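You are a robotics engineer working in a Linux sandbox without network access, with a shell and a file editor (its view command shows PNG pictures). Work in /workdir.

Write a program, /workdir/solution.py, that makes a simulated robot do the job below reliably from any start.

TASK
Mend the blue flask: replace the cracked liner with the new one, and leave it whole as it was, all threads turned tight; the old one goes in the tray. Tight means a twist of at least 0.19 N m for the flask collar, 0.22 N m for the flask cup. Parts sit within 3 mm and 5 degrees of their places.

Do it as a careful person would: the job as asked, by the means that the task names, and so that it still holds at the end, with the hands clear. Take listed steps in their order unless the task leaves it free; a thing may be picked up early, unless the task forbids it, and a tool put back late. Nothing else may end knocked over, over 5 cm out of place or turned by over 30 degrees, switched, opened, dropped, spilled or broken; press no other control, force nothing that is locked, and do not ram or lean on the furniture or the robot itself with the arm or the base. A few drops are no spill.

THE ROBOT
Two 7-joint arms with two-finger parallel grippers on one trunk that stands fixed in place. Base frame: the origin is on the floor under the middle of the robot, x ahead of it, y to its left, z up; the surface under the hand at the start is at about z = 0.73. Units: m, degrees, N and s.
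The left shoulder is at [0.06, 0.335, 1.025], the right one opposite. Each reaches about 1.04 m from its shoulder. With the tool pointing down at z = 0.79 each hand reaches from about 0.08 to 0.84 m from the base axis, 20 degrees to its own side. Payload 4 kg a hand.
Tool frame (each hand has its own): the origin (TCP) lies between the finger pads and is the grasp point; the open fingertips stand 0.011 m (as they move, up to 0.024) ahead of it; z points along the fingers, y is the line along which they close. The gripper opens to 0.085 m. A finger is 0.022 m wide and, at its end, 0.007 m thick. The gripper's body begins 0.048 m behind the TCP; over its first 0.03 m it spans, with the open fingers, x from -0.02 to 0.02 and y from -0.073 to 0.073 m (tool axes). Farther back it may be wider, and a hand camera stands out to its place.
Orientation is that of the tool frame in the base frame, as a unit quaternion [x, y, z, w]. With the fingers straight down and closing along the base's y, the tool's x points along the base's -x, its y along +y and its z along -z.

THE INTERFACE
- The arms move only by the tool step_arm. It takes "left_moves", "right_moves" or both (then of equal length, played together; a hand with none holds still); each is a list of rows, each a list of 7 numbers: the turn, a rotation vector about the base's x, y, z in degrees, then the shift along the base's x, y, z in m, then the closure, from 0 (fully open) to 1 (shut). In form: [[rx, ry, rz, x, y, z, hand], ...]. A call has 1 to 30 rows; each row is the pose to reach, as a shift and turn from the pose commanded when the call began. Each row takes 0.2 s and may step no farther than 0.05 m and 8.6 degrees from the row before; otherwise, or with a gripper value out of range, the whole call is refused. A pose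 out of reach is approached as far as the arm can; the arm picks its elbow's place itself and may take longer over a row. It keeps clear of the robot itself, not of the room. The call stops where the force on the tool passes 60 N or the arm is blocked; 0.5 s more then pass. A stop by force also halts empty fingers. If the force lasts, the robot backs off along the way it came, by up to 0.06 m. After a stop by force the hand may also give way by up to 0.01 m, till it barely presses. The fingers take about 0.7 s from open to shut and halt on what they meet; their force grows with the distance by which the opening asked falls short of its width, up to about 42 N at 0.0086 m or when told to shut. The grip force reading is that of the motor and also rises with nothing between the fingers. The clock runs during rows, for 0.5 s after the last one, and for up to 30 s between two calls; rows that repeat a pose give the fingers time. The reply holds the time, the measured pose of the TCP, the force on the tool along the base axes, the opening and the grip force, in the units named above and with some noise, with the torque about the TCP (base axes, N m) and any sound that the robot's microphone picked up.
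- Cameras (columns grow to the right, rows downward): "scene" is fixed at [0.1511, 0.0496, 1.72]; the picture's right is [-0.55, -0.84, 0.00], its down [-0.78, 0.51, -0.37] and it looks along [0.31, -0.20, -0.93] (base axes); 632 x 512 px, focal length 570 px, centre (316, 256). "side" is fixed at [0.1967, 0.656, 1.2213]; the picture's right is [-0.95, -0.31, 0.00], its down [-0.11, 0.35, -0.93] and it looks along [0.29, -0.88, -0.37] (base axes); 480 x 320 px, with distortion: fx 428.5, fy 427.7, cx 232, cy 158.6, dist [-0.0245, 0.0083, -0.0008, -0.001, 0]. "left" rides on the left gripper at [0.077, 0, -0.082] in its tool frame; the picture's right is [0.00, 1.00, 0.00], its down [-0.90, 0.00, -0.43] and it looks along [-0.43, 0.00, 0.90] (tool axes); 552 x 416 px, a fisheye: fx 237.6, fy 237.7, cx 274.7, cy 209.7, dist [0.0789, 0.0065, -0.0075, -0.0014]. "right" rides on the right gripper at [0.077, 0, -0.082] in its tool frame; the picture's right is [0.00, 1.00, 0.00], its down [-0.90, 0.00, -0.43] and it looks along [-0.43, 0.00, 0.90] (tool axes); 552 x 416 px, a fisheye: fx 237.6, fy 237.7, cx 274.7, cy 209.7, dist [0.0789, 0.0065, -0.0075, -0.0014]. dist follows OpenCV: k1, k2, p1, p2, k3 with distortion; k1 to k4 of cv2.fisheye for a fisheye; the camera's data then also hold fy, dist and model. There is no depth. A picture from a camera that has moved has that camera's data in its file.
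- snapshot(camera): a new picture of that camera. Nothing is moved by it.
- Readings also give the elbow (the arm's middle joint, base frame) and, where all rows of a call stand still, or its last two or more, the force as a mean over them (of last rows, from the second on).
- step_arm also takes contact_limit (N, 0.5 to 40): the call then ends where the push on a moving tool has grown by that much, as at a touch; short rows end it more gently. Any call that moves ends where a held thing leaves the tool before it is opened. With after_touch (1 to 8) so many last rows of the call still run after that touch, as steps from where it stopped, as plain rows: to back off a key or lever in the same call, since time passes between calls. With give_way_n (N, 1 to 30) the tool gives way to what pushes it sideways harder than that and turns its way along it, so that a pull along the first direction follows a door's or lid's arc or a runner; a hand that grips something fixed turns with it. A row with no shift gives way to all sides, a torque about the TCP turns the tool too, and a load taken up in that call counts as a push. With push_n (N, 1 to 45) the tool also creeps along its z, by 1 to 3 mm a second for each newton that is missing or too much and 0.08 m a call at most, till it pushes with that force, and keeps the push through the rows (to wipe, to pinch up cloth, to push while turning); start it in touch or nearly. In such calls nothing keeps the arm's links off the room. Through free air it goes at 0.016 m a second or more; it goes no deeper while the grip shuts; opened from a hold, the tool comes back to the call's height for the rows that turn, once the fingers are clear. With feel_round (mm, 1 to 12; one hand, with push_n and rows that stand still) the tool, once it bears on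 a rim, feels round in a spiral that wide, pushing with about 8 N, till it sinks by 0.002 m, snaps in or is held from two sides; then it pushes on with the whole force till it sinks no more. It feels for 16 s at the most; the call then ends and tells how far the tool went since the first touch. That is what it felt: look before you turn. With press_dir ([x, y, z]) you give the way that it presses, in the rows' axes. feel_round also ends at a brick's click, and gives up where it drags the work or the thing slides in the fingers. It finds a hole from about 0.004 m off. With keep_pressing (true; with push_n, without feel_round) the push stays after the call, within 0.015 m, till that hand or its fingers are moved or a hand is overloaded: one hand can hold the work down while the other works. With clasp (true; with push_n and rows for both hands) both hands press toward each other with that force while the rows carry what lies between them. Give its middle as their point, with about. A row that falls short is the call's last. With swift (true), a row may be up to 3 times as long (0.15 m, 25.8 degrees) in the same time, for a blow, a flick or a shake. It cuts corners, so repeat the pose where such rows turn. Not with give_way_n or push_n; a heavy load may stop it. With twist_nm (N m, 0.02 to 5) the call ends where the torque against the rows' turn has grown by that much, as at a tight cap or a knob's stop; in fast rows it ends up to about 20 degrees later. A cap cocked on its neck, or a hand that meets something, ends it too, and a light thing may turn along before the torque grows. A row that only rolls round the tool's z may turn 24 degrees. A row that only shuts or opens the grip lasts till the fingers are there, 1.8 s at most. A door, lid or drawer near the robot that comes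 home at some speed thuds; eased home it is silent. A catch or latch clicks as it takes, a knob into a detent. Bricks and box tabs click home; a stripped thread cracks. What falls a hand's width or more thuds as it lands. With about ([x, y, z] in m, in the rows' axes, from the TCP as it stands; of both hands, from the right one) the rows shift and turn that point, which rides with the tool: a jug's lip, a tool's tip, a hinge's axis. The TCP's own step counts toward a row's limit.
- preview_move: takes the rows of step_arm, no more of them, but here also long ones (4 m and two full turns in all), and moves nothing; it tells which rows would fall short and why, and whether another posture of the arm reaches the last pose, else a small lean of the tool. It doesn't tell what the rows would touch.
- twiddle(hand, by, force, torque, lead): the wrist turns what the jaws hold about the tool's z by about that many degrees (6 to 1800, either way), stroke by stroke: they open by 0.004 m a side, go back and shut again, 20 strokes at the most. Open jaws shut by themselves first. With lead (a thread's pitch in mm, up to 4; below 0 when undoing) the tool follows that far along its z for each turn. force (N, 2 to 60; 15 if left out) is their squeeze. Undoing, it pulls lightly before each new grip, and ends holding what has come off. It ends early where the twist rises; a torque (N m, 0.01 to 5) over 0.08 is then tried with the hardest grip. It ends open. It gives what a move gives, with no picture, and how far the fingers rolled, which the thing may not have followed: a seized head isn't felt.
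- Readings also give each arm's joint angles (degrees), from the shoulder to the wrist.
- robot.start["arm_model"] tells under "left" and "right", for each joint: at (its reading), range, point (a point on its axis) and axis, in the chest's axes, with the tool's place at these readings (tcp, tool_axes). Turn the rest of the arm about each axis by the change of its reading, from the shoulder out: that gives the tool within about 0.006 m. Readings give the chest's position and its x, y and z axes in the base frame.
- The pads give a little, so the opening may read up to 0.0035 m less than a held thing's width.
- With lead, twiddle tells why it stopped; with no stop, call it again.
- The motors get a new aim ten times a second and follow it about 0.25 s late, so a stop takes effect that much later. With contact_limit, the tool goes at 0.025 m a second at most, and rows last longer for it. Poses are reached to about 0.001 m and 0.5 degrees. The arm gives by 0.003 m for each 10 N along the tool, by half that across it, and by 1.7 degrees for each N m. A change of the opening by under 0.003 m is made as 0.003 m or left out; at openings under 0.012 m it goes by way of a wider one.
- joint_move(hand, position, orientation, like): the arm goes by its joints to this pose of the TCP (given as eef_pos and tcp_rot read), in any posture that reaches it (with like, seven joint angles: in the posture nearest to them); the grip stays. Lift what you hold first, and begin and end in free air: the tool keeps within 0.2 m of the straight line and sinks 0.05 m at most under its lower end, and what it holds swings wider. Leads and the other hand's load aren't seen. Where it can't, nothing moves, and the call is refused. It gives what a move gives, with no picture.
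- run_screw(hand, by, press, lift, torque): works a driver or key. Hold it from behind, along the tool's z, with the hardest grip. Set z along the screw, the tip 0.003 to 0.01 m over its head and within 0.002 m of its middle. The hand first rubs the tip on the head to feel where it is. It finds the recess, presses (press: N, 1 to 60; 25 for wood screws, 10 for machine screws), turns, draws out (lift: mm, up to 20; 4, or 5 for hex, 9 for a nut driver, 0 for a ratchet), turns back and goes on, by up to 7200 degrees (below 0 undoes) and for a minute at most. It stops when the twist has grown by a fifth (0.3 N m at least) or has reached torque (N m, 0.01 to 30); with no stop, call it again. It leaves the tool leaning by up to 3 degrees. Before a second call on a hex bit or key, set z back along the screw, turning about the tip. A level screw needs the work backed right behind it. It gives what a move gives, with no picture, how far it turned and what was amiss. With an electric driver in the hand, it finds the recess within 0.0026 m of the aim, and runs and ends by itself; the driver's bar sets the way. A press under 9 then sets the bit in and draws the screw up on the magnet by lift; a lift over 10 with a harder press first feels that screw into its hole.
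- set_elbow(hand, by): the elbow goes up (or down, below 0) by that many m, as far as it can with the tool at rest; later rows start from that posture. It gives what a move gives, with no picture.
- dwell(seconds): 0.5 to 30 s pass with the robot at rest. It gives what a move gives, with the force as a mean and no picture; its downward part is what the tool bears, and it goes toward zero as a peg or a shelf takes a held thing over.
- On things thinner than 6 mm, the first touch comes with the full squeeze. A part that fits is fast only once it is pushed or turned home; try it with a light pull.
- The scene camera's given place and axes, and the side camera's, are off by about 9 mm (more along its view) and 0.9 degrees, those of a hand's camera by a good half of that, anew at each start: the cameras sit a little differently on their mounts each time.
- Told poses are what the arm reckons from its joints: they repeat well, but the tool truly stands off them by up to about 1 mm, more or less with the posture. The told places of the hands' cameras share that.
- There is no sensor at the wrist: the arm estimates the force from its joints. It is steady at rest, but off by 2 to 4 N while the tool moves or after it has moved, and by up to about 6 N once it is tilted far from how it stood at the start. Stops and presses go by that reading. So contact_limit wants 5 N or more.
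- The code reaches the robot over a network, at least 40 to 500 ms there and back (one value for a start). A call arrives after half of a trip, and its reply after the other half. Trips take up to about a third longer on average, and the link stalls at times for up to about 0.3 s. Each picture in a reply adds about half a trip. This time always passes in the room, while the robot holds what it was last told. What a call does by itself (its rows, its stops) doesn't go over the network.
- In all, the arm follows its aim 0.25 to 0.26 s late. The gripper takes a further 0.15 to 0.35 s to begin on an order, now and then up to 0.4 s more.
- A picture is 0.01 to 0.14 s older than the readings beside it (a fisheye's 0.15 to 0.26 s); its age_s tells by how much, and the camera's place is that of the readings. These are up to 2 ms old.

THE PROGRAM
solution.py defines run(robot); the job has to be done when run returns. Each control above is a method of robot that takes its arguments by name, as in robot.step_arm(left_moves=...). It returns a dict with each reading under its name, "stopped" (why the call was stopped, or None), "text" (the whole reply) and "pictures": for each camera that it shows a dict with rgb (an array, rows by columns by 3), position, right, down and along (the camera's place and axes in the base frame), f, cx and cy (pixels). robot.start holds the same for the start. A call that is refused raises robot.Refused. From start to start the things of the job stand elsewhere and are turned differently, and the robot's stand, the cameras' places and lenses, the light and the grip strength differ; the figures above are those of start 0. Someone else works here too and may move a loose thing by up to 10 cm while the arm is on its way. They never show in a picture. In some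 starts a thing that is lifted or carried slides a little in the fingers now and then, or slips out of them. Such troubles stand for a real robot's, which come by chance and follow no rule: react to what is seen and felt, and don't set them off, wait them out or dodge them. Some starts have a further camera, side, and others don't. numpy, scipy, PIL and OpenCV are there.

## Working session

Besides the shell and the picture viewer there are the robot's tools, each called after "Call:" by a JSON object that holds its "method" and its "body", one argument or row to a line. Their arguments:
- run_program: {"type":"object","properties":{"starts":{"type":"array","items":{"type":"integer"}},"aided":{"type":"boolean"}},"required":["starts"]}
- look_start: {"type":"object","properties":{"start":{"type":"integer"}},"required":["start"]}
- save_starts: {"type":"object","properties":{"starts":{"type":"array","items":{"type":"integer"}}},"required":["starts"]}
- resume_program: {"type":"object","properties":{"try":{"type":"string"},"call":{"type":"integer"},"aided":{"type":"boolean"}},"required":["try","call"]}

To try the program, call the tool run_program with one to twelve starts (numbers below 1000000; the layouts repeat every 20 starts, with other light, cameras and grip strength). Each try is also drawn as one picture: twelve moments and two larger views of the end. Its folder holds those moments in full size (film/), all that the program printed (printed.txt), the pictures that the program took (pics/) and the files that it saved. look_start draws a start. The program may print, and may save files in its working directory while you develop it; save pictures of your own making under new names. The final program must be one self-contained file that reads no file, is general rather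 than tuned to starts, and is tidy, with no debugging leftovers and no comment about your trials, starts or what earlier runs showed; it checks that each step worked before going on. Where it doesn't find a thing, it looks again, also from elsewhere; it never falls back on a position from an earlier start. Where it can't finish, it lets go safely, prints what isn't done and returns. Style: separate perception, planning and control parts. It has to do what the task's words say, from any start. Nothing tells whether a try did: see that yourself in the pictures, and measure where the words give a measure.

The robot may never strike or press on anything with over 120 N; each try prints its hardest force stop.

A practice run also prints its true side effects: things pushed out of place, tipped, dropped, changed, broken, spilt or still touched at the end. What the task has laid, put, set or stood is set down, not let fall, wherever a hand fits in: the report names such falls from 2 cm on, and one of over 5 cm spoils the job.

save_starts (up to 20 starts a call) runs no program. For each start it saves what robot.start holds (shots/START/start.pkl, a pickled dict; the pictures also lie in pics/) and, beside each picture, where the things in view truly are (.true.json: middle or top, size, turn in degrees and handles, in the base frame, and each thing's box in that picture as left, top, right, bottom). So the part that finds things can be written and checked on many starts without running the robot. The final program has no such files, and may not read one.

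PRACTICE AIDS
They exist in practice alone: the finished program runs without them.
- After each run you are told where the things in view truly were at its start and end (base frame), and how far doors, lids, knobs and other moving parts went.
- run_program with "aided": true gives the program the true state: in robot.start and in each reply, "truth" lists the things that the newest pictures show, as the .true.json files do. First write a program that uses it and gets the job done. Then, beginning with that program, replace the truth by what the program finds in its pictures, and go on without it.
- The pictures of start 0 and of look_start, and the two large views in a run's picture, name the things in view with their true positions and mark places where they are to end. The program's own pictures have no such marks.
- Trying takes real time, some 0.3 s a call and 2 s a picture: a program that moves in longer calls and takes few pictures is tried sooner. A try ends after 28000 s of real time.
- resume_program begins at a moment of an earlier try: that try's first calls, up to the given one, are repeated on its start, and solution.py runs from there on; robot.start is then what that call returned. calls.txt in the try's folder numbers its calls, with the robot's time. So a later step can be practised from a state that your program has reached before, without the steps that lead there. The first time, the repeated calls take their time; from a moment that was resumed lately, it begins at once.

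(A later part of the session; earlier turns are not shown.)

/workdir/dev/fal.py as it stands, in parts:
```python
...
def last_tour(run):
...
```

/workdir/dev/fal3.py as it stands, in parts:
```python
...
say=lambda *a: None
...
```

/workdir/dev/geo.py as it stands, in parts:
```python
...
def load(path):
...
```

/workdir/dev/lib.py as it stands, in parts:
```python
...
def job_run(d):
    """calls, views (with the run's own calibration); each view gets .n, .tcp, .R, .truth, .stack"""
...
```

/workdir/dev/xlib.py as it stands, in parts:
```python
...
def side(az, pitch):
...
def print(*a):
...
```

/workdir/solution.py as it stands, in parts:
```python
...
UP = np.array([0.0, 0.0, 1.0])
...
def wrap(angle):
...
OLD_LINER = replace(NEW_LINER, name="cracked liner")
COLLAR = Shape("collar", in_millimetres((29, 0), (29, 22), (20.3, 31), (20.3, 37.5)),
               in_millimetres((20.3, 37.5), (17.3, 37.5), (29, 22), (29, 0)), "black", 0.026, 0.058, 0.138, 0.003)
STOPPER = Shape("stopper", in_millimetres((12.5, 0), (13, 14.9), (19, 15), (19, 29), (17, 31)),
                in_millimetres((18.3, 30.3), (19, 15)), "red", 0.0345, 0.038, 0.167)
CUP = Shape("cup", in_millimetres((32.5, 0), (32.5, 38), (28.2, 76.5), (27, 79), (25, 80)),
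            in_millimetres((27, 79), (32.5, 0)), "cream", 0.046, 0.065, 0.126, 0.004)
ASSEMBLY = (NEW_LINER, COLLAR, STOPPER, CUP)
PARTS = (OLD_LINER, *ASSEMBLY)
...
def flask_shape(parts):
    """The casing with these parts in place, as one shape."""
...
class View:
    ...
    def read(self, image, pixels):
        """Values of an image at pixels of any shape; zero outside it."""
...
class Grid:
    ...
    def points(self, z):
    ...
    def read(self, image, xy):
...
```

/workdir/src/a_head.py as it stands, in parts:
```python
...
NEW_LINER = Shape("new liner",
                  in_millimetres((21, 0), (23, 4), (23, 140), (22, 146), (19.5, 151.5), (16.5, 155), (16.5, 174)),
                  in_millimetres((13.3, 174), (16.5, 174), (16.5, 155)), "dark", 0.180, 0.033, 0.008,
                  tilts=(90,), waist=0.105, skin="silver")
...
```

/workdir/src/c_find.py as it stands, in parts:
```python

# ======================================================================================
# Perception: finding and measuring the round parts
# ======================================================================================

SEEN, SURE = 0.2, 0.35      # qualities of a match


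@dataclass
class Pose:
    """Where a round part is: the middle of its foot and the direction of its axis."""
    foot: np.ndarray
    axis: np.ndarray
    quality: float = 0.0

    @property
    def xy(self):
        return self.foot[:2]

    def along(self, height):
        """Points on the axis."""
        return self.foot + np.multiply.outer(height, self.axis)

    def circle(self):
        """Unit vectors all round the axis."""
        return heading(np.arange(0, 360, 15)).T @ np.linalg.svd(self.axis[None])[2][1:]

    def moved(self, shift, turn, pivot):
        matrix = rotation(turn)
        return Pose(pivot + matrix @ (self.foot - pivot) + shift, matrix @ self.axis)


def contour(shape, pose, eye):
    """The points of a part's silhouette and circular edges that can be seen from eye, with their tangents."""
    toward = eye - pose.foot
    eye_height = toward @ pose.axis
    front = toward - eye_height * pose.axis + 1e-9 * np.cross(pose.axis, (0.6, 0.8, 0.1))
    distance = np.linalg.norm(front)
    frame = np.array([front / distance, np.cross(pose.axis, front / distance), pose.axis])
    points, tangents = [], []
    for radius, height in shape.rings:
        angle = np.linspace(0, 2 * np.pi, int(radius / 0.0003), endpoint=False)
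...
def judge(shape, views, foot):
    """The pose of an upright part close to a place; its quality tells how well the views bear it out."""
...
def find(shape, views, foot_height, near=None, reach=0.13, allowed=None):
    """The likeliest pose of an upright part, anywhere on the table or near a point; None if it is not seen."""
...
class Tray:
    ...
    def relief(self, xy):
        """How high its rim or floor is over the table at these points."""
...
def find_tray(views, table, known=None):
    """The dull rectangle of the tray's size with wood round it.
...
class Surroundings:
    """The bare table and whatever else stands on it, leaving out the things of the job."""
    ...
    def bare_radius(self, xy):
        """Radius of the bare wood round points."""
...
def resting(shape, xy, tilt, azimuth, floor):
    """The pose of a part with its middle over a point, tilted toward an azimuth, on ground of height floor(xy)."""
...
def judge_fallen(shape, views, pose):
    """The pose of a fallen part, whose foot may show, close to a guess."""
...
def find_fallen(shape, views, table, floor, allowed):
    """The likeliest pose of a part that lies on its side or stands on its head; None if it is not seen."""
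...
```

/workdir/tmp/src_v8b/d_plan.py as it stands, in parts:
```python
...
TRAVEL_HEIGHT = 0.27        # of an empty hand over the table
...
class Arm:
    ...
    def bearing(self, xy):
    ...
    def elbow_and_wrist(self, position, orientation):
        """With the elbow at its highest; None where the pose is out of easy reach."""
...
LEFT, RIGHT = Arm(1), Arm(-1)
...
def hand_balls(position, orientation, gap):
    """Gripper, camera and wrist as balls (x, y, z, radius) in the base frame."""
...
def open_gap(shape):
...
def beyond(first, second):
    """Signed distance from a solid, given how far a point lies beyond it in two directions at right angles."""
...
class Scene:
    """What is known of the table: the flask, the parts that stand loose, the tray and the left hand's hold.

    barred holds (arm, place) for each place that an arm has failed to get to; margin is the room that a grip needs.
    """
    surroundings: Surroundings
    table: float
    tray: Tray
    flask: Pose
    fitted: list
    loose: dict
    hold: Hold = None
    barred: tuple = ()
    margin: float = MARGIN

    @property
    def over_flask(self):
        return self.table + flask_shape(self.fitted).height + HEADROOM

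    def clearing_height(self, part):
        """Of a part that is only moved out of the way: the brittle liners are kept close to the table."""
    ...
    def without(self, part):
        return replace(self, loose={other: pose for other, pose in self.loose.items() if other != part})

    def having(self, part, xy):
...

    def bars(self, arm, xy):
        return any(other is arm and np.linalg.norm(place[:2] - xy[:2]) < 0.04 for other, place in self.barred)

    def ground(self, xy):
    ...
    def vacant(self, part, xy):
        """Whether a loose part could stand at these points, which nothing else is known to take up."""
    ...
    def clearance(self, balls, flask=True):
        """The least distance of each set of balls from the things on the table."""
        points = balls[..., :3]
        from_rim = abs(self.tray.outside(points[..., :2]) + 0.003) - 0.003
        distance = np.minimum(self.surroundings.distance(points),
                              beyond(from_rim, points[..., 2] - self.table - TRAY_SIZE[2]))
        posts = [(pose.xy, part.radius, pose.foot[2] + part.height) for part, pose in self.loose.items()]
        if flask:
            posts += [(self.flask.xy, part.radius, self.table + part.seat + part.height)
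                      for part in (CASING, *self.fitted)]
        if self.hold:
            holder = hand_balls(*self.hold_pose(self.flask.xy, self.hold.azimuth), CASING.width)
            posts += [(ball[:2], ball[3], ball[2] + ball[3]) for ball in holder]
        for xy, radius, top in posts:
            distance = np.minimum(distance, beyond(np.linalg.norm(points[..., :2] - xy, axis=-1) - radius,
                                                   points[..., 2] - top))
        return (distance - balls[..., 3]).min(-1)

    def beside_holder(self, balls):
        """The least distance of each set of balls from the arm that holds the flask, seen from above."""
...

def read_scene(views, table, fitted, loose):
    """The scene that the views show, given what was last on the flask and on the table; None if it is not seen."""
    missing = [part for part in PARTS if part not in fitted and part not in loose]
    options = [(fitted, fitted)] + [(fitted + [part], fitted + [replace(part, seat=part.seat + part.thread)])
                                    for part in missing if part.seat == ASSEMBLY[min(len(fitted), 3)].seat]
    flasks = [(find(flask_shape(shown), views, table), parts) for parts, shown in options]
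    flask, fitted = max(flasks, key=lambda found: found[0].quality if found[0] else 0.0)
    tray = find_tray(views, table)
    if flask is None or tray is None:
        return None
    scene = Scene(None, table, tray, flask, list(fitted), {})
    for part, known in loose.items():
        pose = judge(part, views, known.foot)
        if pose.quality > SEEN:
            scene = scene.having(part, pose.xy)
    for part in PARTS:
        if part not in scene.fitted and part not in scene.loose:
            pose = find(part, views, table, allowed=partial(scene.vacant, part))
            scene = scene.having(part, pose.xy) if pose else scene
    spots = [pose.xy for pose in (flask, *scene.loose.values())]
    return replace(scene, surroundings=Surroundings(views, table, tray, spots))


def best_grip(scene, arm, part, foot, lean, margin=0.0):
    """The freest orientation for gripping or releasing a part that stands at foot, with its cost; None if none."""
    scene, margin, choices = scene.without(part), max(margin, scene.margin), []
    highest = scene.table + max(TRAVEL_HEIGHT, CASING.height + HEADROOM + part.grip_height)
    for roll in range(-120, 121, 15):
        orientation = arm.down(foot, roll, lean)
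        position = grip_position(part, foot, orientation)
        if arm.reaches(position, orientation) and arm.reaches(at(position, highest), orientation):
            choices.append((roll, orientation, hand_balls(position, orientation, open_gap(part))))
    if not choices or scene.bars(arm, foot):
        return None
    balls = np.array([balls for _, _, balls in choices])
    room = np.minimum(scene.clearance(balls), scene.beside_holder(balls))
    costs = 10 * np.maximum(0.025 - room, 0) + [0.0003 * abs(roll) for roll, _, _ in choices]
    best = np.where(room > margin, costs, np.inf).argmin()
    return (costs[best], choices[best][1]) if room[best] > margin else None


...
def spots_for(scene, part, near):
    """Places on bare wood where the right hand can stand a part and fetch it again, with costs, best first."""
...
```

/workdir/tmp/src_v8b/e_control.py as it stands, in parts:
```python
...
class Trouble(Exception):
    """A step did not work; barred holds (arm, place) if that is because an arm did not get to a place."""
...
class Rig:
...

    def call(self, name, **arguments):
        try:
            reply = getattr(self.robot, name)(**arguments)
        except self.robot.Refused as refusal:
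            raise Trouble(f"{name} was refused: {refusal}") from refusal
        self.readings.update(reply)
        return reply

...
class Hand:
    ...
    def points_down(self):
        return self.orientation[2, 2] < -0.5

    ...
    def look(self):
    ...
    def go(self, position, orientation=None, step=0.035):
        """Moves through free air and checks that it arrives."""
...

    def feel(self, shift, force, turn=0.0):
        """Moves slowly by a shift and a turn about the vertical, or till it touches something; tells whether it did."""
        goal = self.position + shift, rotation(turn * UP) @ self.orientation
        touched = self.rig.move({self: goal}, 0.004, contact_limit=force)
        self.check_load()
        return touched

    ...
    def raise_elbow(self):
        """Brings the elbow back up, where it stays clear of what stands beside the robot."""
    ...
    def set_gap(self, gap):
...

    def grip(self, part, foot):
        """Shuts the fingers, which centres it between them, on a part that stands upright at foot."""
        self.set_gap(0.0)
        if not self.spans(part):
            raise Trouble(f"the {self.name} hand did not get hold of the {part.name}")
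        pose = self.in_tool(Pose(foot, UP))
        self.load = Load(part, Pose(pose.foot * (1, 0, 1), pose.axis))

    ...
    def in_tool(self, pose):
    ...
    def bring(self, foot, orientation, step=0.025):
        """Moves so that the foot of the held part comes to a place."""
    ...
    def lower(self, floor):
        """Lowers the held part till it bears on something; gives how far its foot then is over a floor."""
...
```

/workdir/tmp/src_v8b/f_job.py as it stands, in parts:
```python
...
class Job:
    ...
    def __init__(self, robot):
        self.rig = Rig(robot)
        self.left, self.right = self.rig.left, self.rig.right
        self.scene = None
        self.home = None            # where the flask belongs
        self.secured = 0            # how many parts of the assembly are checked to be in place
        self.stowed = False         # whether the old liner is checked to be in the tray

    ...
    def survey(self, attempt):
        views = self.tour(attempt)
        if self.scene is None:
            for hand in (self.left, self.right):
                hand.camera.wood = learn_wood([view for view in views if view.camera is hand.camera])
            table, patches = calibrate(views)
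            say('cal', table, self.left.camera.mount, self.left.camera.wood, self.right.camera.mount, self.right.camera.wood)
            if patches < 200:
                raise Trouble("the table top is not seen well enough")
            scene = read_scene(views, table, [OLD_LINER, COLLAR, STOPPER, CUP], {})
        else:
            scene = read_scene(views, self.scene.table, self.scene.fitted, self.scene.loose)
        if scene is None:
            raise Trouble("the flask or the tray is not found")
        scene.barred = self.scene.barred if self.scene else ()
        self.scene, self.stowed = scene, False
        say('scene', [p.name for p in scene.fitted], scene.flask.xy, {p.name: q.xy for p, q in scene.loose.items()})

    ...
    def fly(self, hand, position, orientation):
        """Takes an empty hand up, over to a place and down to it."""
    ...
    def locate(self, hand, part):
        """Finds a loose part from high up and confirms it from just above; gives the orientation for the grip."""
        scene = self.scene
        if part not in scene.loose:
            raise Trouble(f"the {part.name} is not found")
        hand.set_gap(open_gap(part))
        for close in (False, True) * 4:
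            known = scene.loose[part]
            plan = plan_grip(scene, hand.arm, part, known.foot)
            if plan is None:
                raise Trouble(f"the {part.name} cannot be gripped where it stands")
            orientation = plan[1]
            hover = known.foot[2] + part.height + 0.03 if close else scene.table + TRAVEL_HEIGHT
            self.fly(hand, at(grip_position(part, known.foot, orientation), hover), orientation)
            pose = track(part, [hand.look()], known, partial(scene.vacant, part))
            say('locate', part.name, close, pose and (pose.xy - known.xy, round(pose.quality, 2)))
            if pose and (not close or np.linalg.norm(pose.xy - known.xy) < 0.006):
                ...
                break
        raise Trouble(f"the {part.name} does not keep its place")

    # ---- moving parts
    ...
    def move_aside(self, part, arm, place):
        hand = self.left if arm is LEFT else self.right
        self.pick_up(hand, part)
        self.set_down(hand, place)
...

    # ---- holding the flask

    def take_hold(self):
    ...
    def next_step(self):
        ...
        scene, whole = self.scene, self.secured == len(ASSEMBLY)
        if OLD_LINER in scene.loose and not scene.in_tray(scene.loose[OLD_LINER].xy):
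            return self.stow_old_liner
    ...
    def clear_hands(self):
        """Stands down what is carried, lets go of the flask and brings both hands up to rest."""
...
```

```bash
cd /workdir; cp -r src tmp/src_v9a; python - <<'EOF'
import re
def sub(path, old, new, count=1):
    s=open(path).read()
    assert s.count(old)==count, (path, old, s.count(old))
    open(path,'w').write(s.replace(old,new))

P='src/d_plan.py'
sub(P,'''@dataclass
class Hold:''','''def distance_from(shape, pose, points):
    """Signed distance of points from the cylinder round a part."""
    offset = points - pose.along(shape.height / 2)
    return beyond(np.linalg.norm(np.cross(offset, pose.axis), axis=-1) - shape.radius,
                  abs(offset @ pose.axis) - shape.height / 2)


@dataclass
class Hold:''')
sub(P,'''    """What is known of the table: the flask, the parts that stand loose, the tray and the left hand's hold.
''','''    """What is known of the table: the flask, the parts that stand loose or have fallen over, the tray and the hold.
''')
sub(P,'''    loose: dict
    hold: Hold = None''','''    loose: dict
    fallen: dict
    hold: Hold = None''')
sub(P,'''        return replace(self, loose={other: pose for other, pose in self.loose.items() if other != part})
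''','''        return replace(self, loose={other: pose for other, pose in self.loose.items() if other != part},
                       fallen={other: pose for other, pose in self.fallen.items() if other != part})
''')
sub(P,'''    def bars(self, arm, xy):''','''    def lies_in_tray(self, part):
        return part in self.fallen and all(map(self.in_tray, self.fallen[part].along((0.0, part.height))))

    def bars(self, arm, xy):''')
sub(P,'''                                                   points[..., 2] - top))
        return (distance''','''                                                   points[..., 2] - top))
        for part, pose in self.fallen.items():
            distance = np.minimum(distance, distance_from(part, pose, points))
        return (distance''')
s=open(P).read()
a=s.index('def read_scene('); b=s.index('def best_grip(')
s=s[:a]+'''def add_part(scene, views, part, first):
    """The scene with a part that is looked for anywhere; it may have fallen on what was bare at the first look."""
    upright, fallen = find(part, views, scene.table, allowed=partial(scene.vacant, part)), None
    quality = upright.quality if upright else 0.0
    if first and quality < SURE:
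        fallen = find_fallen(part, views, scene.table, lambda xy: scene.table + scene.tray.relief(xy),
                             lambda xy: (first.bare_radius(xy) > 0) & scene.vacant(part, xy))
    if fallen and fallen.quality > quality:
        return replace(scene, fallen={**scene.fallen, part: fallen})
    return scene.having(part, upright.xy) if upright else scene


def read_scene(views, table, fitted, loose, first):
    """The scene that the views show, given what was last on the flask and on the table; None if it is not seen."""
    missing = [part for part in PARTS if part not in fitted and part not in loose]
    options = [(fitted, fitted)] + [(fitted + [part], fitted + [replace(part, seat=part.seat + part.thread)])
                                    for part in missing if part.seat == ASSEMBLY[min(len(fitted), 3)].seat]
    flasks = [(find(flask_shape(shown), views, table), parts) for parts, shown in options]
    flask, fitted = max(flasks, key=lambda found: found[0].quality if found[0] else 0.0)
    tray = find_tray(views, table)
    if flask is None or tray is None:
        return None
    scene = Scene(None, table, tray, flask, list(fitted), {}, {})
    for part, known in loose.items():
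        pose = judge(part, views, known.foot)
        if pose.quality > SEEN:
            scene = scene.having(part, pose.xy)
    for part in PARTS:
        if part not in scene.fitted and part not in scene.loose:
            scene = add_part(scene, views, part, first)
    spots = [pose.xy for pose in (flask, *scene.loose.values())]
    spots += [pose.along(share * part.height)[:2] for part, pose in scene.fallen.items() for share in (0.1, 0.5, 0.9)]
    return replace(scene, surroundings=Surroundings(views, table, tray, spots))


'''+s[b:]
s+='''

# ======================================================================================
# Planning: standing up a part that has fallen over
# ======================================================================================

PINCH = 0.010               # how far ahead of the tool's centre a fallen part's waist is gripped
LEAST_PINCH_HEIGHT = 0.021  # keeps the fingertips off the ground at any lean
MOST_LEAN = 76


@dataclass
class Righting:
    """The hand's poses down to a fallen part, over to its new place and up from there, and the part's pose there."""
    arm: Arm
    down: list
    over: list
    up: list
    end: Pose


def by_waist(part):
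    """A part as it is gripped from the side."""
    return replace(part, width=2 * part.radius)


def poses_between(arm, start, goal, count):
    """Hand poses from one station to another; a station is x, y and z of the pinch, the roll and the lean."""
    stations = np.linspace(start, goal, count)
    orientations = [arm.down(station, *station[3:]) for station in stations]
    return [(station[:3] - PINCH * turn[:, 2], turn) for station, turn in zip(stations, orientations)]


def room_along(scene, arm, poses, gap, swing=0.0):
    """The least room round the forearm, the hand and what swings in it; below zero if a pose is out of reach."""
    balls = []
    for position, orientation in poses:
        forearm = arm.elbow_and_wrist(position, orientation)
        if forearm is None:
            return -1.0
        balls += [*hand_balls(position, orientation, gap), (*(position + PINCH * orientation[:, 2]), swing)]
        balls += [(*point, 0.06) for point in np.linspace(*forearm, 5)]
    balls = np.array(balls)
    return scene.clearance(balls) if (balls[:, 2] - balls[:, 3]).min() > scene.table + 0.004 else -1.0


def descents(scene, arm, part, pose, slants):
    """Cost, station and poses for each free way down to a part's waist with one of these (roll, lean)."""
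    pinch, gap = pose.along(part.waist), open_gap(by_waist(part))
    pinch[2] = max(pinch[2], scene.ground(pinch)[2] + LEAST_PINCH_HEIGHT)
    top = pose.along((0.0, part.height))[:, 2].max() + part.radius * np.hypot(*pose.axis[:2])
    for roll, lean in () if scene.bars(arm, pinch) else slants:
        station, above = (*pinch, roll, lean), (*pinch[:2], top + 0.04, roll, lean)
        poses = poses_between(arm, (*pinch[:2], scene.table + TRAVEL_HEIGHT, roll, 0), above, 4)
        poses += poses_between(arm, above, station, 3)[1:]
        room, balls = room_along(scene, arm, poses, gap), hand_balls(*poses[-1], gap)
        if room > scene.margin and (distance_from(part, pose, balls[:, :3]) > balls[:, 3]).all():
            yield 10 * max(0.025 - room, 0) + 0.00004 * lean ** 2 + 0.0005 * abs(roll), station, poses


def swing_over(scene, arm, part, start, goal):
    """The lowest free way on which a held part is turned and brought from one station to another; None if none."""
    swing = np.hypot(max(part.waist, part.height - part.waist), part.radius)
    for z in scene.table + swing + np.array([0.02, 0.1, 0.22]):
        poses = poses_between(arm, (*start[:2], z, *start[3:]), (*goal[:2], z, *goal[3:]), 8)
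        if room_along(scene, arm, poses, 2 * part.radius, swing) > 0.012:
            return poses
    return None


def plan_righting(scene, part):
    """Ways to turn a fallen part upright, or on its side if it stands on its head, the better ones first."""
    pose, scene, picks = scene.fallen[part], scene.without(part), []
    tilt, azimuth = np.degrees([np.arccos(pose.axis[2]), np.arctan2(pose.axis[1], pose.axis[0])])
    turn = tilt if tilt < 150 else 90.0
    for arm in (RIGHT, LEFT):
        for way in (1, -1):     # whether the hand's camera is on the side of the part's top
            rolls = [wrap(azimuth + 90 - 90 * way - arm.bearing(pose.xy))] if tilt < 150 else range(-90, 91, 30)
            slants = [(roll, lean) for roll in rolls for lean in range(-70, 71, 10)
                      if abs(roll) < 130 and abs(lean + way * turn) < MOST_LEAN]
            picks += [(cost + 0.00004 * (station[4] + way * turn) ** 2, arm, way, station, poses)
                      for cost, station, poses in descents(scene, arm, part, pose, slants)]
    places = []
    for _, xy in islice(spots_for(scene, part, pose.along(part.waist)[:2]), 80):
        places += [xy] if all(np.linalg.norm(xy - place) > 0.05 for place in places) else []
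    for _, arm, way, start, down in sorted(picks, key=lambda pick: pick[0]):
        for xy in places[:8]:
            ends = []
            for roll in range(-120, 121, 20):
                end = resting(part, xy, tilt - turn, arm.bearing(xy) + roll + 90 - 90 * way, lambda _: scene.table)
                ends += [(*found, end) for found in descents(scene, arm, part, end, [(roll, start[4] + way * turn)])]
            for _, goal, up, end in sorted(ends, key=lambda found: found[0])[:1]:
                over = swing_over(scene, arm, part, start, goal)
                if over:
                    yield Righting(arm, down, over, up[::-1], end)
'''
open(P,'w').write(s)

C='src/e_control.py'
sub(C,'''        return self.orientation[2, 2] < -0.5''','''        return self.orientation[2, 2] < -0.2''')
sub(C,'''    def feel(self, shift, force, turn=0.0):''','''    def can_follow(self, poses):
        """Whether the arm, as it stands, would get through these poses."""
        rows = [[*Rotation.from_matrix(orientation @ self.orientation.T).as_rotvec(degrees=True),
                 *(position - self.position), self.closure] for position, orientation in poses]
        reply = self.rig.call("preview_move", **{self.name + "_moves": np.array(rows).tolist()})
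        say('preview', self.name, reply["text"][:200])
        return "fall short" not in reply["text"]

    def follow(self, poses):
        for pose in poses:
            self.go(*pose, 0.02)
            self.raise_elbow()

    def feel(self, shift, force, turn=0.0):''')
sub(C,'''    def grip(self, part, foot):
        """Shuts the fingers, which centres it between them, on a part that stands upright at foot."""''','''    def grip(self, part, foot, axis=UP):
        """Shuts the fingers on a part, which centres it between them."""''')
sub(C,'''        pose = self.in_tool(Pose(foot, UP))
''','''        pose = self.in_tool(Pose(foot, axis))
''')
sub(C,'''    def call(self, name, **arguments):''','''    def hand(self, arm):
        return self.left if arm is LEFT else self.right

    def call(self, name, **arguments):''')

J='src/f_job.py'
sub(J,'''        self.home = None            # where''','''        self.first = None           # the surroundings at the first look, before anything could fall
        self.home = None            # where''')
sub(J,'''[OLD_LINER, COLLAR, STOPPER, CUP], {})''','''[OLD_LINER, COLLAR, STOPPER, CUP], {}, None)''')
sub(J,'''self.scene.fitted, self.scene.loose)''','''self.scene.fitted, self.scene.loose, self.first)''')
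sub(J,'''        self.scene, self.stowed = scene, False
''','''        self.scene, self.first = scene, self.first or scene.surroundings
        self.stowed = scene.lies_in_tray(OLD_LINER)
''')
sub(J,'''{p.name: q.xy for p, q in scene.loose.items()})''','''{p.name: q.xy for p, q in scene.loose.items()}, {p.name: (q.foot, q.axis) for p, q in scene.fallen.items()})''')
sub(J,'''                break
        raise Trouble(f"the {part.name} does not keep its place")''','''                break
        del scene.loose[part]
        raise Trouble(f"the {part.name} does not keep its place")''')
sub(J,'''        hand = self.left if arm is LEFT else self.right
        self.pick_up''','''        hand = self.rig.hand(arm)
        self.pick_up''')
sub(J,'''    # ---- holding the flask
''','''    def stand_up(self, part):
        """Grips a fallen part with a slanted hand, turns it toward upright, sets it down and sees how it stands."""
        known, held = self.scene.fallen[part], by_waist(part)
        plans = islice(plan_righting(self.scene, part), 40)
        plan = next((way for way in plans if self.rig.hand(way.arm).can_follow(way.down + way.over + way.up)), None)
        if plan is None:
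            raise Trouble(f"the {part.name} cannot be gripped where it lies")
        hand = self.rig.hand(plan.arm)
        hand.set_gap(open_gap(held))
        self.fly(hand, *plan.down[0])
        seen = judge_fallen(part, [hand.look()], known)
        say('stand', part.name, hand.name, seen.xy - known.xy, round(seen.quality, 2), plan.down[-1][1][:, 2], plan.up[0][1][:, 2], plan.end)
        if seen.quality < SEEN or np.linalg.norm(seen.xy - known.xy) > 0.007:
            raise Trouble(f"the {part.name} does not keep its place")
        hand.follow(plan.down[1:-2])
        if hand.feel(plan.down[-1][0] - hand.position, 9.0):
            raise Trouble(f"the fingers met something on the way to the {part.name}", (plan.arm, hand.position))
        hand.grip(held, known.foot, known.axis)
        try:
            hand.follow(plan.over + plan.up[1:2])
        finally:
            if hand.load:
                hand.lower(plan.end.foot[2])
                say('stood', hand.load_pose, plan.end)
            hand.set_gap(open_gap(held))
        hand.follow(plan.up[2:])
        self.clear_hands()
        self.survey(0)

    # ---- holding the flask
''')
sub(J,'''        if OLD_LINER in scene.loose and not scene.in_tray''','''        for part in scene.fallen:
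            if part is not OLD_LINER or not self.stowed:
                return partial(self.stand_up, part)
        if OLD_LINER in scene.loose and not scene.in_tray''')
EOF
python dev/final.py; cp tmp/final_v4.py solution.py; cat dev/hook.py; cat dev/fal3.py; cat dev/fal.py | head -40; ls runs | tail -20; grep -n "def resting" -A8 src/c_find.py
```

```text
2082 lines


# ---- development only: logs every call and reply
import json as _json
class _Spy:
    def __init__(s, r):
        s._r = r; s.start = r.start; s.Refused = r.Refused; s._f = open('calls.jsonl', 'w'); s._n = 0
        s._log('start', {}, r.start)
    def _plain(s, v):
        if isinstance(v, dict): return {k: s._plain(x) for k, x in v.items() if k not in ('rgb', 'box')}
        if isinstance(v, (list, tuple)): return [s._plain(x) for x in v]
        if isinstance(v, np.ndarray): return v.tolist()
        if isinstance(v, np.generic): return v.item()
        return v
    def _log(s, name, k, r):
        import sys
        stack = []; f = sys._getframe(2)
        while f and f.f_code.co_name != 'run': stack.append(f.f_code.co_name); f = f.f_back
        s._f.write(_json.dumps({'n': s._n, 'call': name, 'stack': stack[::-1], 'args': s._plain(k), 'reply': s._plain(r)}) + '\n'); s._f.flush()
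    def say(s, *a):
        s._f.write(_json.dumps({'n': s._n, 'call': 'say', 'text': ' '.join(str(v) for v in a)}) + '\n'); s._f.flush()
    def __getattr__(s, name):
        f = getattr(s._r, name)
        def call(**k):
            s._n += 1
            try: r = f(**k)
            except s._r.Refused as e:
                s.say('REFUSED', name, e); raise
            s._log(name, k, r); return r
        return call
_run = run
def run(robot):
    global say
    np.set_printoptions(precision=4, suppress=True, linewidth=200)
    spy = _Spy(robot); say = spy.say
    _run(spy)
__name__='x'
exec(open('/workdir/dev/fal2.py').read())
say=lambda *a: None
import functools
@functools.cache
def first_scene(r):
    L,V=job_run(r); return read_scene(V[:10],V[0].table,[OLD_LINER,COLLAR,STOPPER,CUP],{})
def more():
    yield from cases()
    for r,p,c,t in (('045_start4007',OLD_LINER,(.339,-.183,.774),77),('045_start4007',CUP,(0.259,-0.086,0.763),97),('045_start4005',CUP,(0.488,-0.037,0.763),97),('045_start4005',STOPPER,(0.395,-0.088,0.745),180)):
        L,V,T=last_tour(r); yield r,V,T,p,{'centre':c,'tilt':t}

def one(x):
    r,V,T,p,t=x; S=first_scene(r); t0=time.time()
    f=find_fallen(p,V,S.table,lambda xy:S.table+S.tray.relief(xy),lambda xy:S.surroundings.bare_radius(xy)>0)
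    u=judge(p,V,at(t['centre'],S.table))
    print(r,p.name,t['tilt'],f and f"q{f.quality:.2f} t{np.degrees(np.arccos(f.axis[2])):.0f} {((f.along(p.height/2)-t['centre'])*1000).round().astype(int)}",f'upright {u.quality:.2f}',f'{time.time()-t0:.1f}s',flush=True)
if 'lib' not in sys.argv:
    for x in more(): one(x)
exec(open('/workdir/dev/lib.py').read())
def last_tour(run):
    L,V=job_run(run); V=[v for v in V if 'tour' in v.stack][-10:]
    T={}
    for v in V: T.update(v.truth)
    return L,V,T
044_start3013
044_start3014
044_start3015
044_start3016
044_start3017
044_start3018
044_start3019
044_start81000
044_start81004
044_start81007
044_start81014
045_start4000
045_start4001
045_start4005
045_start4007
045_start4010
045_start4012
045_start4015
045_start4019
046_start4000
287:def resting(shape, xy, tilt, azimuth, floor):
288-    """The pose of a part with its middle over a point, tilted toward an azimuth, on ground of height floor(xy)."""
289-    sin, cos = np.sin(np.radians(tilt)), np.cos(np.radians(tilt))
290-    axis, under = at(sin * heading(azimuth), cos), at(cos * heading(azimuth), -sin)
291-    pose, heights = Pose(at(xy, 0.0) - shape.height / 2 * axis, axis), np.linspace(0, shape.height, 60)
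292-    belly = pose.along(heights) + shape.radius_at(heights)[:, None] * under
293-    return Pose(pose.foot + (floor(belly[:, :2]) - belly[:, 2]).max() * UP, axis)
294-
295-
```

```bash
cd /workdir; python - <<'EOF'
def sub(path, old, new, count=1):
    s=open(path).read()
    assert s.count(old)==count, (path, old, s.count(old))
    open(path,'w').write(s.replace(old,new))
sub('src/f_job.py','''            hand.follow(plan.over + plan.up[1:2])
''','''            hand.follow(plan.over)
            hand.bring(plan.end.foot + 0.02 * UP, hand.orientation, 0.02)
''')
EOF
cat dev/lib.py | head -60; cat dev/fal2.py | head -30
cat > dev/fal4.py <<'EOF'
exec(open('/workdir/dev/fal.py').read())
say=lambda *a: None
import time, pickle
for r in sys.argv[1:]:
    L,V=job_run(r); S0=read_scene(V[:10],V[0].table,[OLD_LINER,COLLAR,STOPPER,CUP],{},None)
    L,V,T=last_tour(r)
    t0=time.time()
    S=read_scene(V,S0.table,[],{},S0.surroundings)
    pickle.dump((S.table,S.tray.xy,S.tray.yaw),open('/dev/null','wb'))
    print(r,'fitted',[p.name for p in S.fitted],'loose',{p.name:q.xy.round(3).tolist() for p,q in S.loose.items()},f'{time.time()-t0:.0f}s')
    print('   truth',{k:(v['centre'],v['tilt']) for k,v in T.items() if 'tray' not in k and 'casing' not in k})
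    for p,q in S.fallen.items():
        t0=time.time(); plans=list(islice(plan_righting(S,p),3))
        d=lambda P:(P.arm.side,round(P.arm.roll(*P.down[-1])),round(np.degrees(np.arccos(-P.down[-1][1][2,2]))),'->',round(P.arm.roll(*P.up[0])),round(np.degrees(np.arccos(-P.up[0][1][2,2]))),P.end.xy.round(2).tolist(),round(P.over[0][0][2]-S.table,2))
        print('   fallen',p.name,q.along(p.height/2).round(3),'tilt',round(np.degrees(np.arccos(q.axis[2]))),'az',round(np.degrees(np.arctan2(q.axis[1],q.axis[0]))),'intray',S.lies_in_tray(p),[d(P) for P in plans[:1]],len(plans),f'{time.time()-t0:.1f}s',flush=True)
EOF
nproc; for r in runs/045_*; do (OMP_NUM_THREADS=1 python dev/fal4.py $(basename $r) > tmp/f4_$(basename $r).txt 2>&1 &) ; done; sleep 200; cat tmp/f4_*.txt
```

```text
Shell command timed out.
Tool interaction exceeded 880.0 seconds.
```

```bash

```

```text
(no output)
```

```bash
cd /workdir; nproc; free -m; ps aux | grep fal4 | head; cat tmp/f4_*.txt; grep -n "hand.bring(plan.end" src/f_job.py; cat dev/fal4.py | head -3
```

```text
2
               total        used        free      shared  buff/cache   available
Mem:            3984         331        3696          13         162        3653
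Swap:              0           0           0
agent    13923  0.0  0.0   4320  2680 ?        S    15:31   0:00 grep fal4
245:            hand.bring(plan.end.foot + 0.02 * UP, hand.orientation, 0.02)
exec(open('/workdir/dev/fal.py').read())
say=lambda *a: None
import time, pickle
```

```bash
cd /workdir; cat dev/lib.py | head -50; timeout 500 python dev/fal4.py 045_start4000 045_start4001 045_start4005 2>&1 | cut -c1-420
```

```text
import sys,glob,time; sys.path.insert(0,'/workdir/dev')
from rec import *
for _f in sorted(glob.glob('/workdir/src/*.py')): exec(compile(open(_f).read(),_f,'exec'))
say=print
np.set_printoptions(suppress=True,precision=2,linewidth=220)
def views_of(L,cams=None):
    cams=cams or {'left':Camera(),'right':Camera()}; V=[]; gap={}
    for c in L:
        if c['call']=='say': continue
        for h in cams:
            gap[h]=c['reply'].get(h+'_finger_gap',gap.get(h))
            p=(c['reply'].get('pictures') or {}).get(h)
            if p and 'rgb' in p:
                v=View(p,cams[h],gap[h]); v.hand=h; v.call=c; V.append(v)
    return V,cams
def save(im,name='a.png'): Image.fromarray(np.clip(im,0,255).astype(np.uint8)).save('/workdir/tmp/'+name)
def tile(ims,cols):
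    ims=list(ims)+[ims[0]*0]*(-len(ims)%cols)
    return np.vstack([np.hstack(ims[i:i+cols]) for i in range(0,len(ims),cols)])
import pickle
def survey(d):
    L=load_run(d); cal=pickle.load(open('/workdir/tmp/cal.pkl','rb'))[d]; C={h:Camera() for h in cal}
    for h in C: C[h].mount,C[h].wood=cal[h]
    return L,views_of(L,C)[0],truths(L)
def draw(v,shape,pose,im=None,col=(255,0,0)):
    im=v.picture['rgb'].copy() if im is None else im
    P,_=contour(shape,pose,v.origin); u=v.project(P); ok=v.read(v.clear,u)>0.5
    for a in u[ok].round().astype(int): im[a[1],a[0]]=col
    return im
import re
def job_run(d):
    """calls, views (with the run's own calibration); each view gets .n, .tcp, .R, .truth, .stack"""
    d=glob.glob('/workdir/runs/*'+d+'*')[-1] if not d.startswith('/') else d
    L=load_run(d); C={h:Camera() for h in('left','right')}; table=0.73
    for c in L:
        if c['call']=='say' and c['text'].startswith('cal '):
            x=np.array([float(v) for v in re.findall(r'-?\d+\.\d*(?:e-?\d+)?',c['text'])]); table=x[0]
            C['left'].mount,C['left'].wood,C['right'].mount,C['right'].wood=x[1:7],x[7:9],x[9:15],x[15:17]
    V=[]; R={}
    for c in L:
        if c['call']=='say': continue
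        R.update(c['reply'])
        for h in C:
            p=(c['reply'].get('pictures') or {}).get(h)
            if p and 'rgb' in p:
                v=View(p,C[h],R[h+'_finger_gap']); v.hand=h; v.n=c['n']; v.stack=c['stack']; v.table=table
                v.tcp=np.array(R[h+'_eef_pos']); v.R=Rotation.from_quat(R[h+'_tcp_rot']).as_matrix(); v.readings=dict(R)
                v.truth={t['name'].replace('flask ',''):t for t in c['reply'].get('truth') or [] if 'centre' in t}; V.append(v)
    return L,V
_P=PARTS; PARTS_={p.name:p for p in(CUP,COLLAR,STOPPER,NEW_LINER,OLD_LINER,CASING)}
045_start4000 fitted [] loose {'cracked liner': [0.517, -0.293], 'stopper': [0.439, -0.002]} 40s
Traceback (most recent call last):
  File "/workdir/dev/fal4.py", line 11, in <module>
    print('   truth',{k:(v['centre'],v['tilt']) for k,v in T.items() if 'tray' not in k and 'casing' not in k})
                                     ~^^^^^^^^
KeyError: 'tilt'
```

```bash
cd /workdir; sed -i "s/v\['tilt'\]/v.get('tilt')/; s/if 'tray' not in k and 'casing' not in k/if k in PARTS_ and 'casing' not in k/" dev/fal4.py; timeout 560 python dev/fal4.py 045_start4000 045_start4001 045_start4005 045_start4007 2>&1 | cut -c1-420
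```

```text
045_start4000 fitted [] loose {'cracked liner': [0.517, -0.293], 'stopper': [0.439, -0.002]} 42s
   truth {'new liner': ([0.461, 0.233, 0.752], 89), 'stopper': ([0.44, -0.002, 0.745], 0), 'collar': ([0.39, -0.174, 0.748], 180), 'cup': ([0.492, -0.165, 0.763], 97), 'cracked liner': ([0.517, -0.292, 0.821], 0)}
   fallen new liner [0.46 0.23 0.75] tilt 90 az 85 intray False [(1, -70, 40, '->', -39, 50, [0.38, 0.12], np.float64(0.14))] 3 0.2s
   fallen collar [ 0.39 -0.17  0.75] tilt 180 az 0 intray False [(1, 30, 50, '->', -59, 40, [0.37, -0.18], np.float64(0.06))] 3 0.3s
   fallen cup [ 0.49 -0.17  0.76] tilt 96 az -60 intray False [] 0 0.1s
045_start4001 fitted [] loose {'cracked liner': [0.441, 0.099], 'collar': [0.296, -0.112], 'cup': [0.29, 0.056]} 29s
   truth {'new liner': ([0.441, 0.099, 0.817], 0), 'stopper': ([0.558, -0.171, 0.747], 60), 'collar': ([0.295, -0.113, 0.748], 0), 'cup': ([0.289, 0.055, 0.77], 0), 'cracked liner': ([0.465, -0.04, 0.821], 0)}
   fallen new liner [0.73 0.46 0.75] tilt 90 az -5 intray False [] 0 0.1s
   fallen stopper [ 0.56 -0.17  0.75] tilt 60 az -10 intray False [(-1, -29, 0, '->', -41, 60, [0.54, -0.24], np.float64(0.06))] 3 0.2s
045_start4005 fitted [] loose {'cracked liner': [0.414, -0.193]} 49s
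   truth {}
   fallen new liner [0.2  0.01 0.75] tilt 90 az -115 intray False [(1, -61, 50, '->', -41, 40, [0.26, -0.04], np.float64(0.13))] 3 0.1s
   fallen collar [0.55 0.04 0.75] tilt 180 az 0 intray False [] 0 0.2s
   fallen stopper [ 0.39 -0.09  0.74] tilt 180 az 0 intray False [(-1, 30, 30, '->', -41, 60, [0.38, -0.06], np.float64(0.26))] 3 0.3s
   fallen cup [ 0.49 -0.03  0.76] tilt 96 az -40 intray False [] 0 0.1s
045_start4007 fitted [] loose {'cracked liner': [0.377, 0.123], 'collar': [0.571, -0.24]} 32s
   truth {}
   fallen new liner [ 0.18 -0.35  0.75] tilt 90 az -90 intray False [] 0 0.1s
   fallen stopper [0.26 0.07 0.75] tilt 180 az 0 intray False [(1, 0, 40, '->', 61, 50, [0.24, 0.06], np.float64(0.14))] 3 0.3s
   fallen cup [ 0.26 -0.09  0.76] tilt 96 az -160 intray False [] 0 0.1s
```

```bash
cd /workdir; cat > dev/fal5.py <<'EOF'
# builds and caches scenes with fallen parts; upright parts known from the truth list
exec(open('/workdir/dev/fal.py').read())
say=lambda *a: None
import pickle
for r in sys.argv[1:]:
    L,V=job_run(r); S0=read_scene(V[:10],V[0].table,[OLD_LINER,COLLAR,STOPPER,CUP],{},None)
    L,V,T=last_tour(r)
    known={PARTS_[k]:Pose(S0.ground(np.array(v['centre'][:2])),UP) for k,v in T.items() if k in PARTS_ and k!='casing' and v.get('tilt')==0}
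    if r.endswith('4007'): known={NEW_LINER:Pose(S0.ground(np.array([.377,.123])),UP)}
    if r.endswith('4005'): known={OLD_LINER:Pose(S0.ground(np.array([.414,-.193])),UP)}
    S=read_scene(V,S0.table,[],known,S0.surroundings)
    pickle.dump(S,open(f'/workdir/tmp/scene_{r}.pkl','wb'))
    print(r,[p.name for p in S.fitted],[p.name for p in S.loose],[p.name for p in S.fallen],flush=True)
EOF
timeout 560 python dev/fal5.py $(cd runs; ls -d 045_*) 2>&1 | cut -c1-420
```

```text
045_start4000 [] ['stopper', 'cracked liner'] ['new liner', 'collar', 'cup']
045_start4001 [] ['new liner', 'collar', 'cup', 'cracked liner'] ['stopper']
045_start4005 [] ['cracked liner'] ['new liner', 'collar', 'stopper', 'cup']
045_start4007 [] ['new liner', 'collar'] ['cracked liner', 'stopper', 'cup']
045_start4010 [] ['new liner', 'cracked liner'] ['collar', 'stopper', 'cup']
045_start4012 [] ['new liner', 'stopper', 'collar', 'cup', 'cracked liner'] []
Traceback (most recent call last):
  File "/workdir/dev/fal5.py", line 13, in <module>
    print(r,[p.name for p in S.fitted],[p.name for p in S.loose],[p.name for p in S.fallen],flush=True)
                             ^^^^^^^^
AttributeError: 'NoneType' object has no attribute 'fitted'
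```

```bash
cd /workdir; cat > dev/fal6.py <<'EOF'
exec(open('/workdir/dev/fal.py').read())
say=lambda *a: None
import pickle
def load_scene(f):
    S=pickle.load(open(f,'rb'))
    if S is None: return None
    S.loose={PARTS_[p.name]:q for p,q in S.loose.items()}; S.fallen={PARTS_[p.name]:q for p,q in S.fallen.items()}
    return S
d=lambda P:(P.arm.side,round(P.arm.roll(*P.down[-1])),round(np.degrees(np.arccos(-P.down[-1][1][2,2]))),'->',round(P.arm.roll(*P.up[0])),round(np.degrees(np.arccos(-P.up[0][1][2,2]))),P.end.xy.round(2).tolist(),float(round(P.over[0][0][2]-S.table,2)))
if __name__=='__main__':
  for f in sorted(glob.glob('/workdir/tmp/scene_045*.pkl')):
    S=load_scene(f)
    if S is None: continue
    print(f[-13:],'flask',S.flask.xy,'tray',S.tray.xy,S.tray.yaw,{p.name:q.xy for p,q in S.loose.items()})
    for p,q in S.fallen.items():
        t0=time.time(); plans=list(islice(plan_righting(S,p),3))
        tilt,az=np.degrees([np.arccos(q.axis[2]),np.arctan2(q.axis[1],q.axis[0])])
        print('   fallen',p.name,q.along(p.height/2).round(3),'tilt',round(tilt),'az',round(az),[d(P) for P in plans[:1]],len(plans),f'{time.time()-t0:.1f}s',flush=True)
        if not plans:
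            sc=S.without(p); pinch=q.along(p.waist); gap=open_gap(by_waist(p))
            for arm in (RIGHT,LEFT):
                for way in (1,-1):
                    roll=wrap(az+90-90*way-arm.bearing(q.xy)); out=[]
                    for lean in range(-70,71,10):
                        if abs(lean+way*(tilt if tilt<150 else 90))>=MOST_LEAN: continue
                        pos=poses_between(arm,(*pinch,roll,lean),(*pinch,roll,lean),1); b=hand_balls(*pos[0],gap)
                        out.append((lean,round(1000*room_along(sc,arm,pos,gap)),round(1000*(distance_from(p,q,b[:,:3])-b[:,3]).min())))
                    print('       ',arm.side,way,round(roll),out)
EOF
timeout 500 python dev/fal6.py 2>&1 | cut -c1-300
```

```text
start4000.pkl flask [ 0.59 -0.05] tray [ 0.52 -0.29] 0 {'stopper': array([ 0.44, -0.  ]), 'cracked liner': array([ 0.52, -0.29])}
   fallen new liner [0.46 0.23 0.75] tilt 90 az 85 [(1, -70, 40, '->', -39, 50, [0.38, 0.12], 0.14)] 3 0.1s
   fallen collar [ 0.39 -0.17  0.75] tilt 180 az 0 [(1, 30, 50, '->', -59, 40, [0.37, -0.18], 0.06)] 3 0.2s
   fallen cup [ 0.49 -0.17  0.76] tilt 96 az -60 [] 0 0.1s
        -1 1 -86 [(-70, -1000, -3), (-60, -1000, -1), (-50, -44, 3), (-40, -43, 6), (-30, -25, 6)]
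        -1 -1 94 [(30, -5, 6), (40, -28, 6), (50, -34, 3), (60, -41, -1), (70, -45, -3)]
        1 1 -12 [(-70, -1000, -2), (-60, -1000, -1), (-50, -1000, 3), (-40, -1000, 6), (-30, -1000, 7)]
        1 -1 168 [(30, -1000, 7), (40, -1000, 6), (50, -1000, 3), (60, -1000, -1), (70, -1000, -2)]
start4001.pkl flask [0.31 0.14] tray [ 0.47 -0.04] 174 {'new liner': array([0.44, 0.1 ]), 'collar': array([ 0.3 , -0.11]), 'cup': array([0.29, 0.06]), 'cracked liner': array([ 0.47, -0.04])}
   fallen stopper [ 0.56 -0.17  0.75] tilt 60 az -10 [(-1, -29, 0, '->', -41, 60, [0.54, -0.24], 0.06)] 3 0.1s
start4005.pkl flask [0.44 0.1 ] tray [ 0.42 -0.19] 0 {'cracked liner': array([ 0.41, -0.19])}
   fallen new liner [0.2  0.01 0.75] tilt 90 az -115 [(1, -61, 50, '->', -41, 40, [0.26, -0.04], 0.13)] 3 0.1s
   fallen collar [0.55 0.04 0.75] tilt 180 az 0 [] 0 0.2s
        -1 1 -37 [(-70, -1000, 9), (-60, -1000, 9), (-50, -1000, 8), (-40, -1000, 7), (-30, -1000, 7), (-20, -1000, 6)]
        -1 -1 143 [(20, -1000, 6), (30, -1000, 7), (40, -1000, 7), (50, -1000, 8), (60, -1000, 9), (70, -1000, 9)]
        1 1 32 [(-70, -1000, 9), (-60, -1000, 9), (-50, -1000, 8), (-40, -1000, 7), (-30, -1000, 7), (-20, -1000, 6)]
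        1 -1 -148 [(20, -1000, 6), (30, -1000, 7), (40, -1000, 7), (50, -1000, 8), (60, -1000, 9), (70, -1000, 9)]
   fallen stopper [ 0.39 -0.09  0.74] tilt 180 az 0 [(-1, 30, 30, '->', -41, 60, [0.38, -0.06], 0.26)] 3 0.2s
   fallen cup [ 0.49 -0.03  0.76] tilt 96 az -40 [] 0 0.1s
        -1 1 -79 [(-70, -1000, -2), (-60, -1000, -1), (-50, -23, 3), (-40, -12, 6), (-30, 6, 6)]
        -1 -1 101 [(30, 6, 6), (40, 4, 6), (50, -18, 3), (60, -21, -1), (70, -34, -2)]
        1 1 1 [(-70, -1000, -2), (-60, -1000, -1), (-50, -1000, 3), (-40, -1000, 6), (-30, 5, 7)]
        1 -1 -179 [(30, 5, 7), (40, -1000, 6), (50, -1000, 3), (60, -1000, -1), (70, -1000, -2)]
start4007.pkl flask [0.49 0.02] tray [ 0.41 -0.19] 0 {'new liner': array([0.38, 0.12]), 'collar': array([ 0.57, -0.24])}
   fallen cracked liner [ 0.34 -0.18  0.78] tilt 77 az 175 [(1, 51, 30, '->', -59, 47, [0.34, -0.06], 0.22)] 3 0.1s
   fallen stopper [0.26 0.07 0.75] tilt 180 az 0 [(1, 0, 40, '->', 61, 50, [0.24, 0.06], 0.14)] 3 0.2s
   fallen cup [ 0.26 -0.09  0.76] tilt 96 az -160 [] 0 0.1s
        -1 1 152 [(-70, -1000, -2), (-60, -1000, -1), (-50, -1000, 3), (-40, -1000, 6), (-30, -1000, 6)]
        -1 -1 -28 [(30, -1000, 6), (40, -1000, 6), (50, -1000, 3), (60, -1000, -1), (70, -1000, -2)]
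        1 1 -100 [(-70, -1000, -3), (-60, -1000, -1), (-50, -11, 3), (-40, -11, 6), (-30, -7, 6)]
        1 -1 80 [(30, -7, 6), (40, -11, 6), (50, -11, 3), (60, -8, -1), (70, -6, -3)]
start4010.pkl flask [0.39 0.06] tray [ 0.47 -0.13] 63 {'new liner': array([0.28, 0.16]), 'cracked liner': array([ 0.47, -0.14])}
   fallen collar [0.46 0.15 0.75] tilt 180 az 0 [(1, 0, 40, '->', -61, 50, [0.52, 0.06], 0.06)] 3 0.2s
   fallen stopper [0.31 0.01 0.75] tilt 60 az 40 [] 0 0.1s
        -1 1 -14 [(-70, -1000, 8), (-60, -1000, 8), (-50, -63, 8), (-40, -54, 8), (-30, -41, 8), (-20, -25, 8), (-10, -40, 9), (0, -36, 9), (10, -25, 10)]
        -1 -1 166 [(-10, 12, 10), (0, -6, 9), (10, -23, 9), (20, -37, 8), (30, -46, 8), (40, -54, 8), (50, -63, 8), (60, -1000, 8), (70, -1000, 8)]
        1 1 93 [(-70, -1000, 8), (-60, -1000, 8), (-50, -59, 8), (-40, -53, 8), (-30, -40, 8), (-20, -25, 8), (-10, -37, 8), (0, -36, 9), (10, -25, 9)]
        1 -1 -87 [(-10, 12, 9), (0, -6, 9), (10, -22, 8), (20, -35, 8), (30, -42, 8), (40, -53, 8), (50, -59, 8), (60, -58, 8), (70, -1000, 8)]
   fallen cup [ 0.2  -0.07  0.76] tilt 96 az 130 [(-1, 74, 50, '->', 61, 46, [0.3, -0.06], 0.09)] 3 0.2s
start4012.pkl flask [0.38 0.17] tray [ 0.42 -0.19] 0 {'new liner': array([ 0.36, -0.02]), 'stopper': array([0.28, 0.09]), 'collar': array([ 0.5 , -0.06]), 'cup': array([0.48, 0.04]), 'cracked liner': array([ 0.42, -0.19])}
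```

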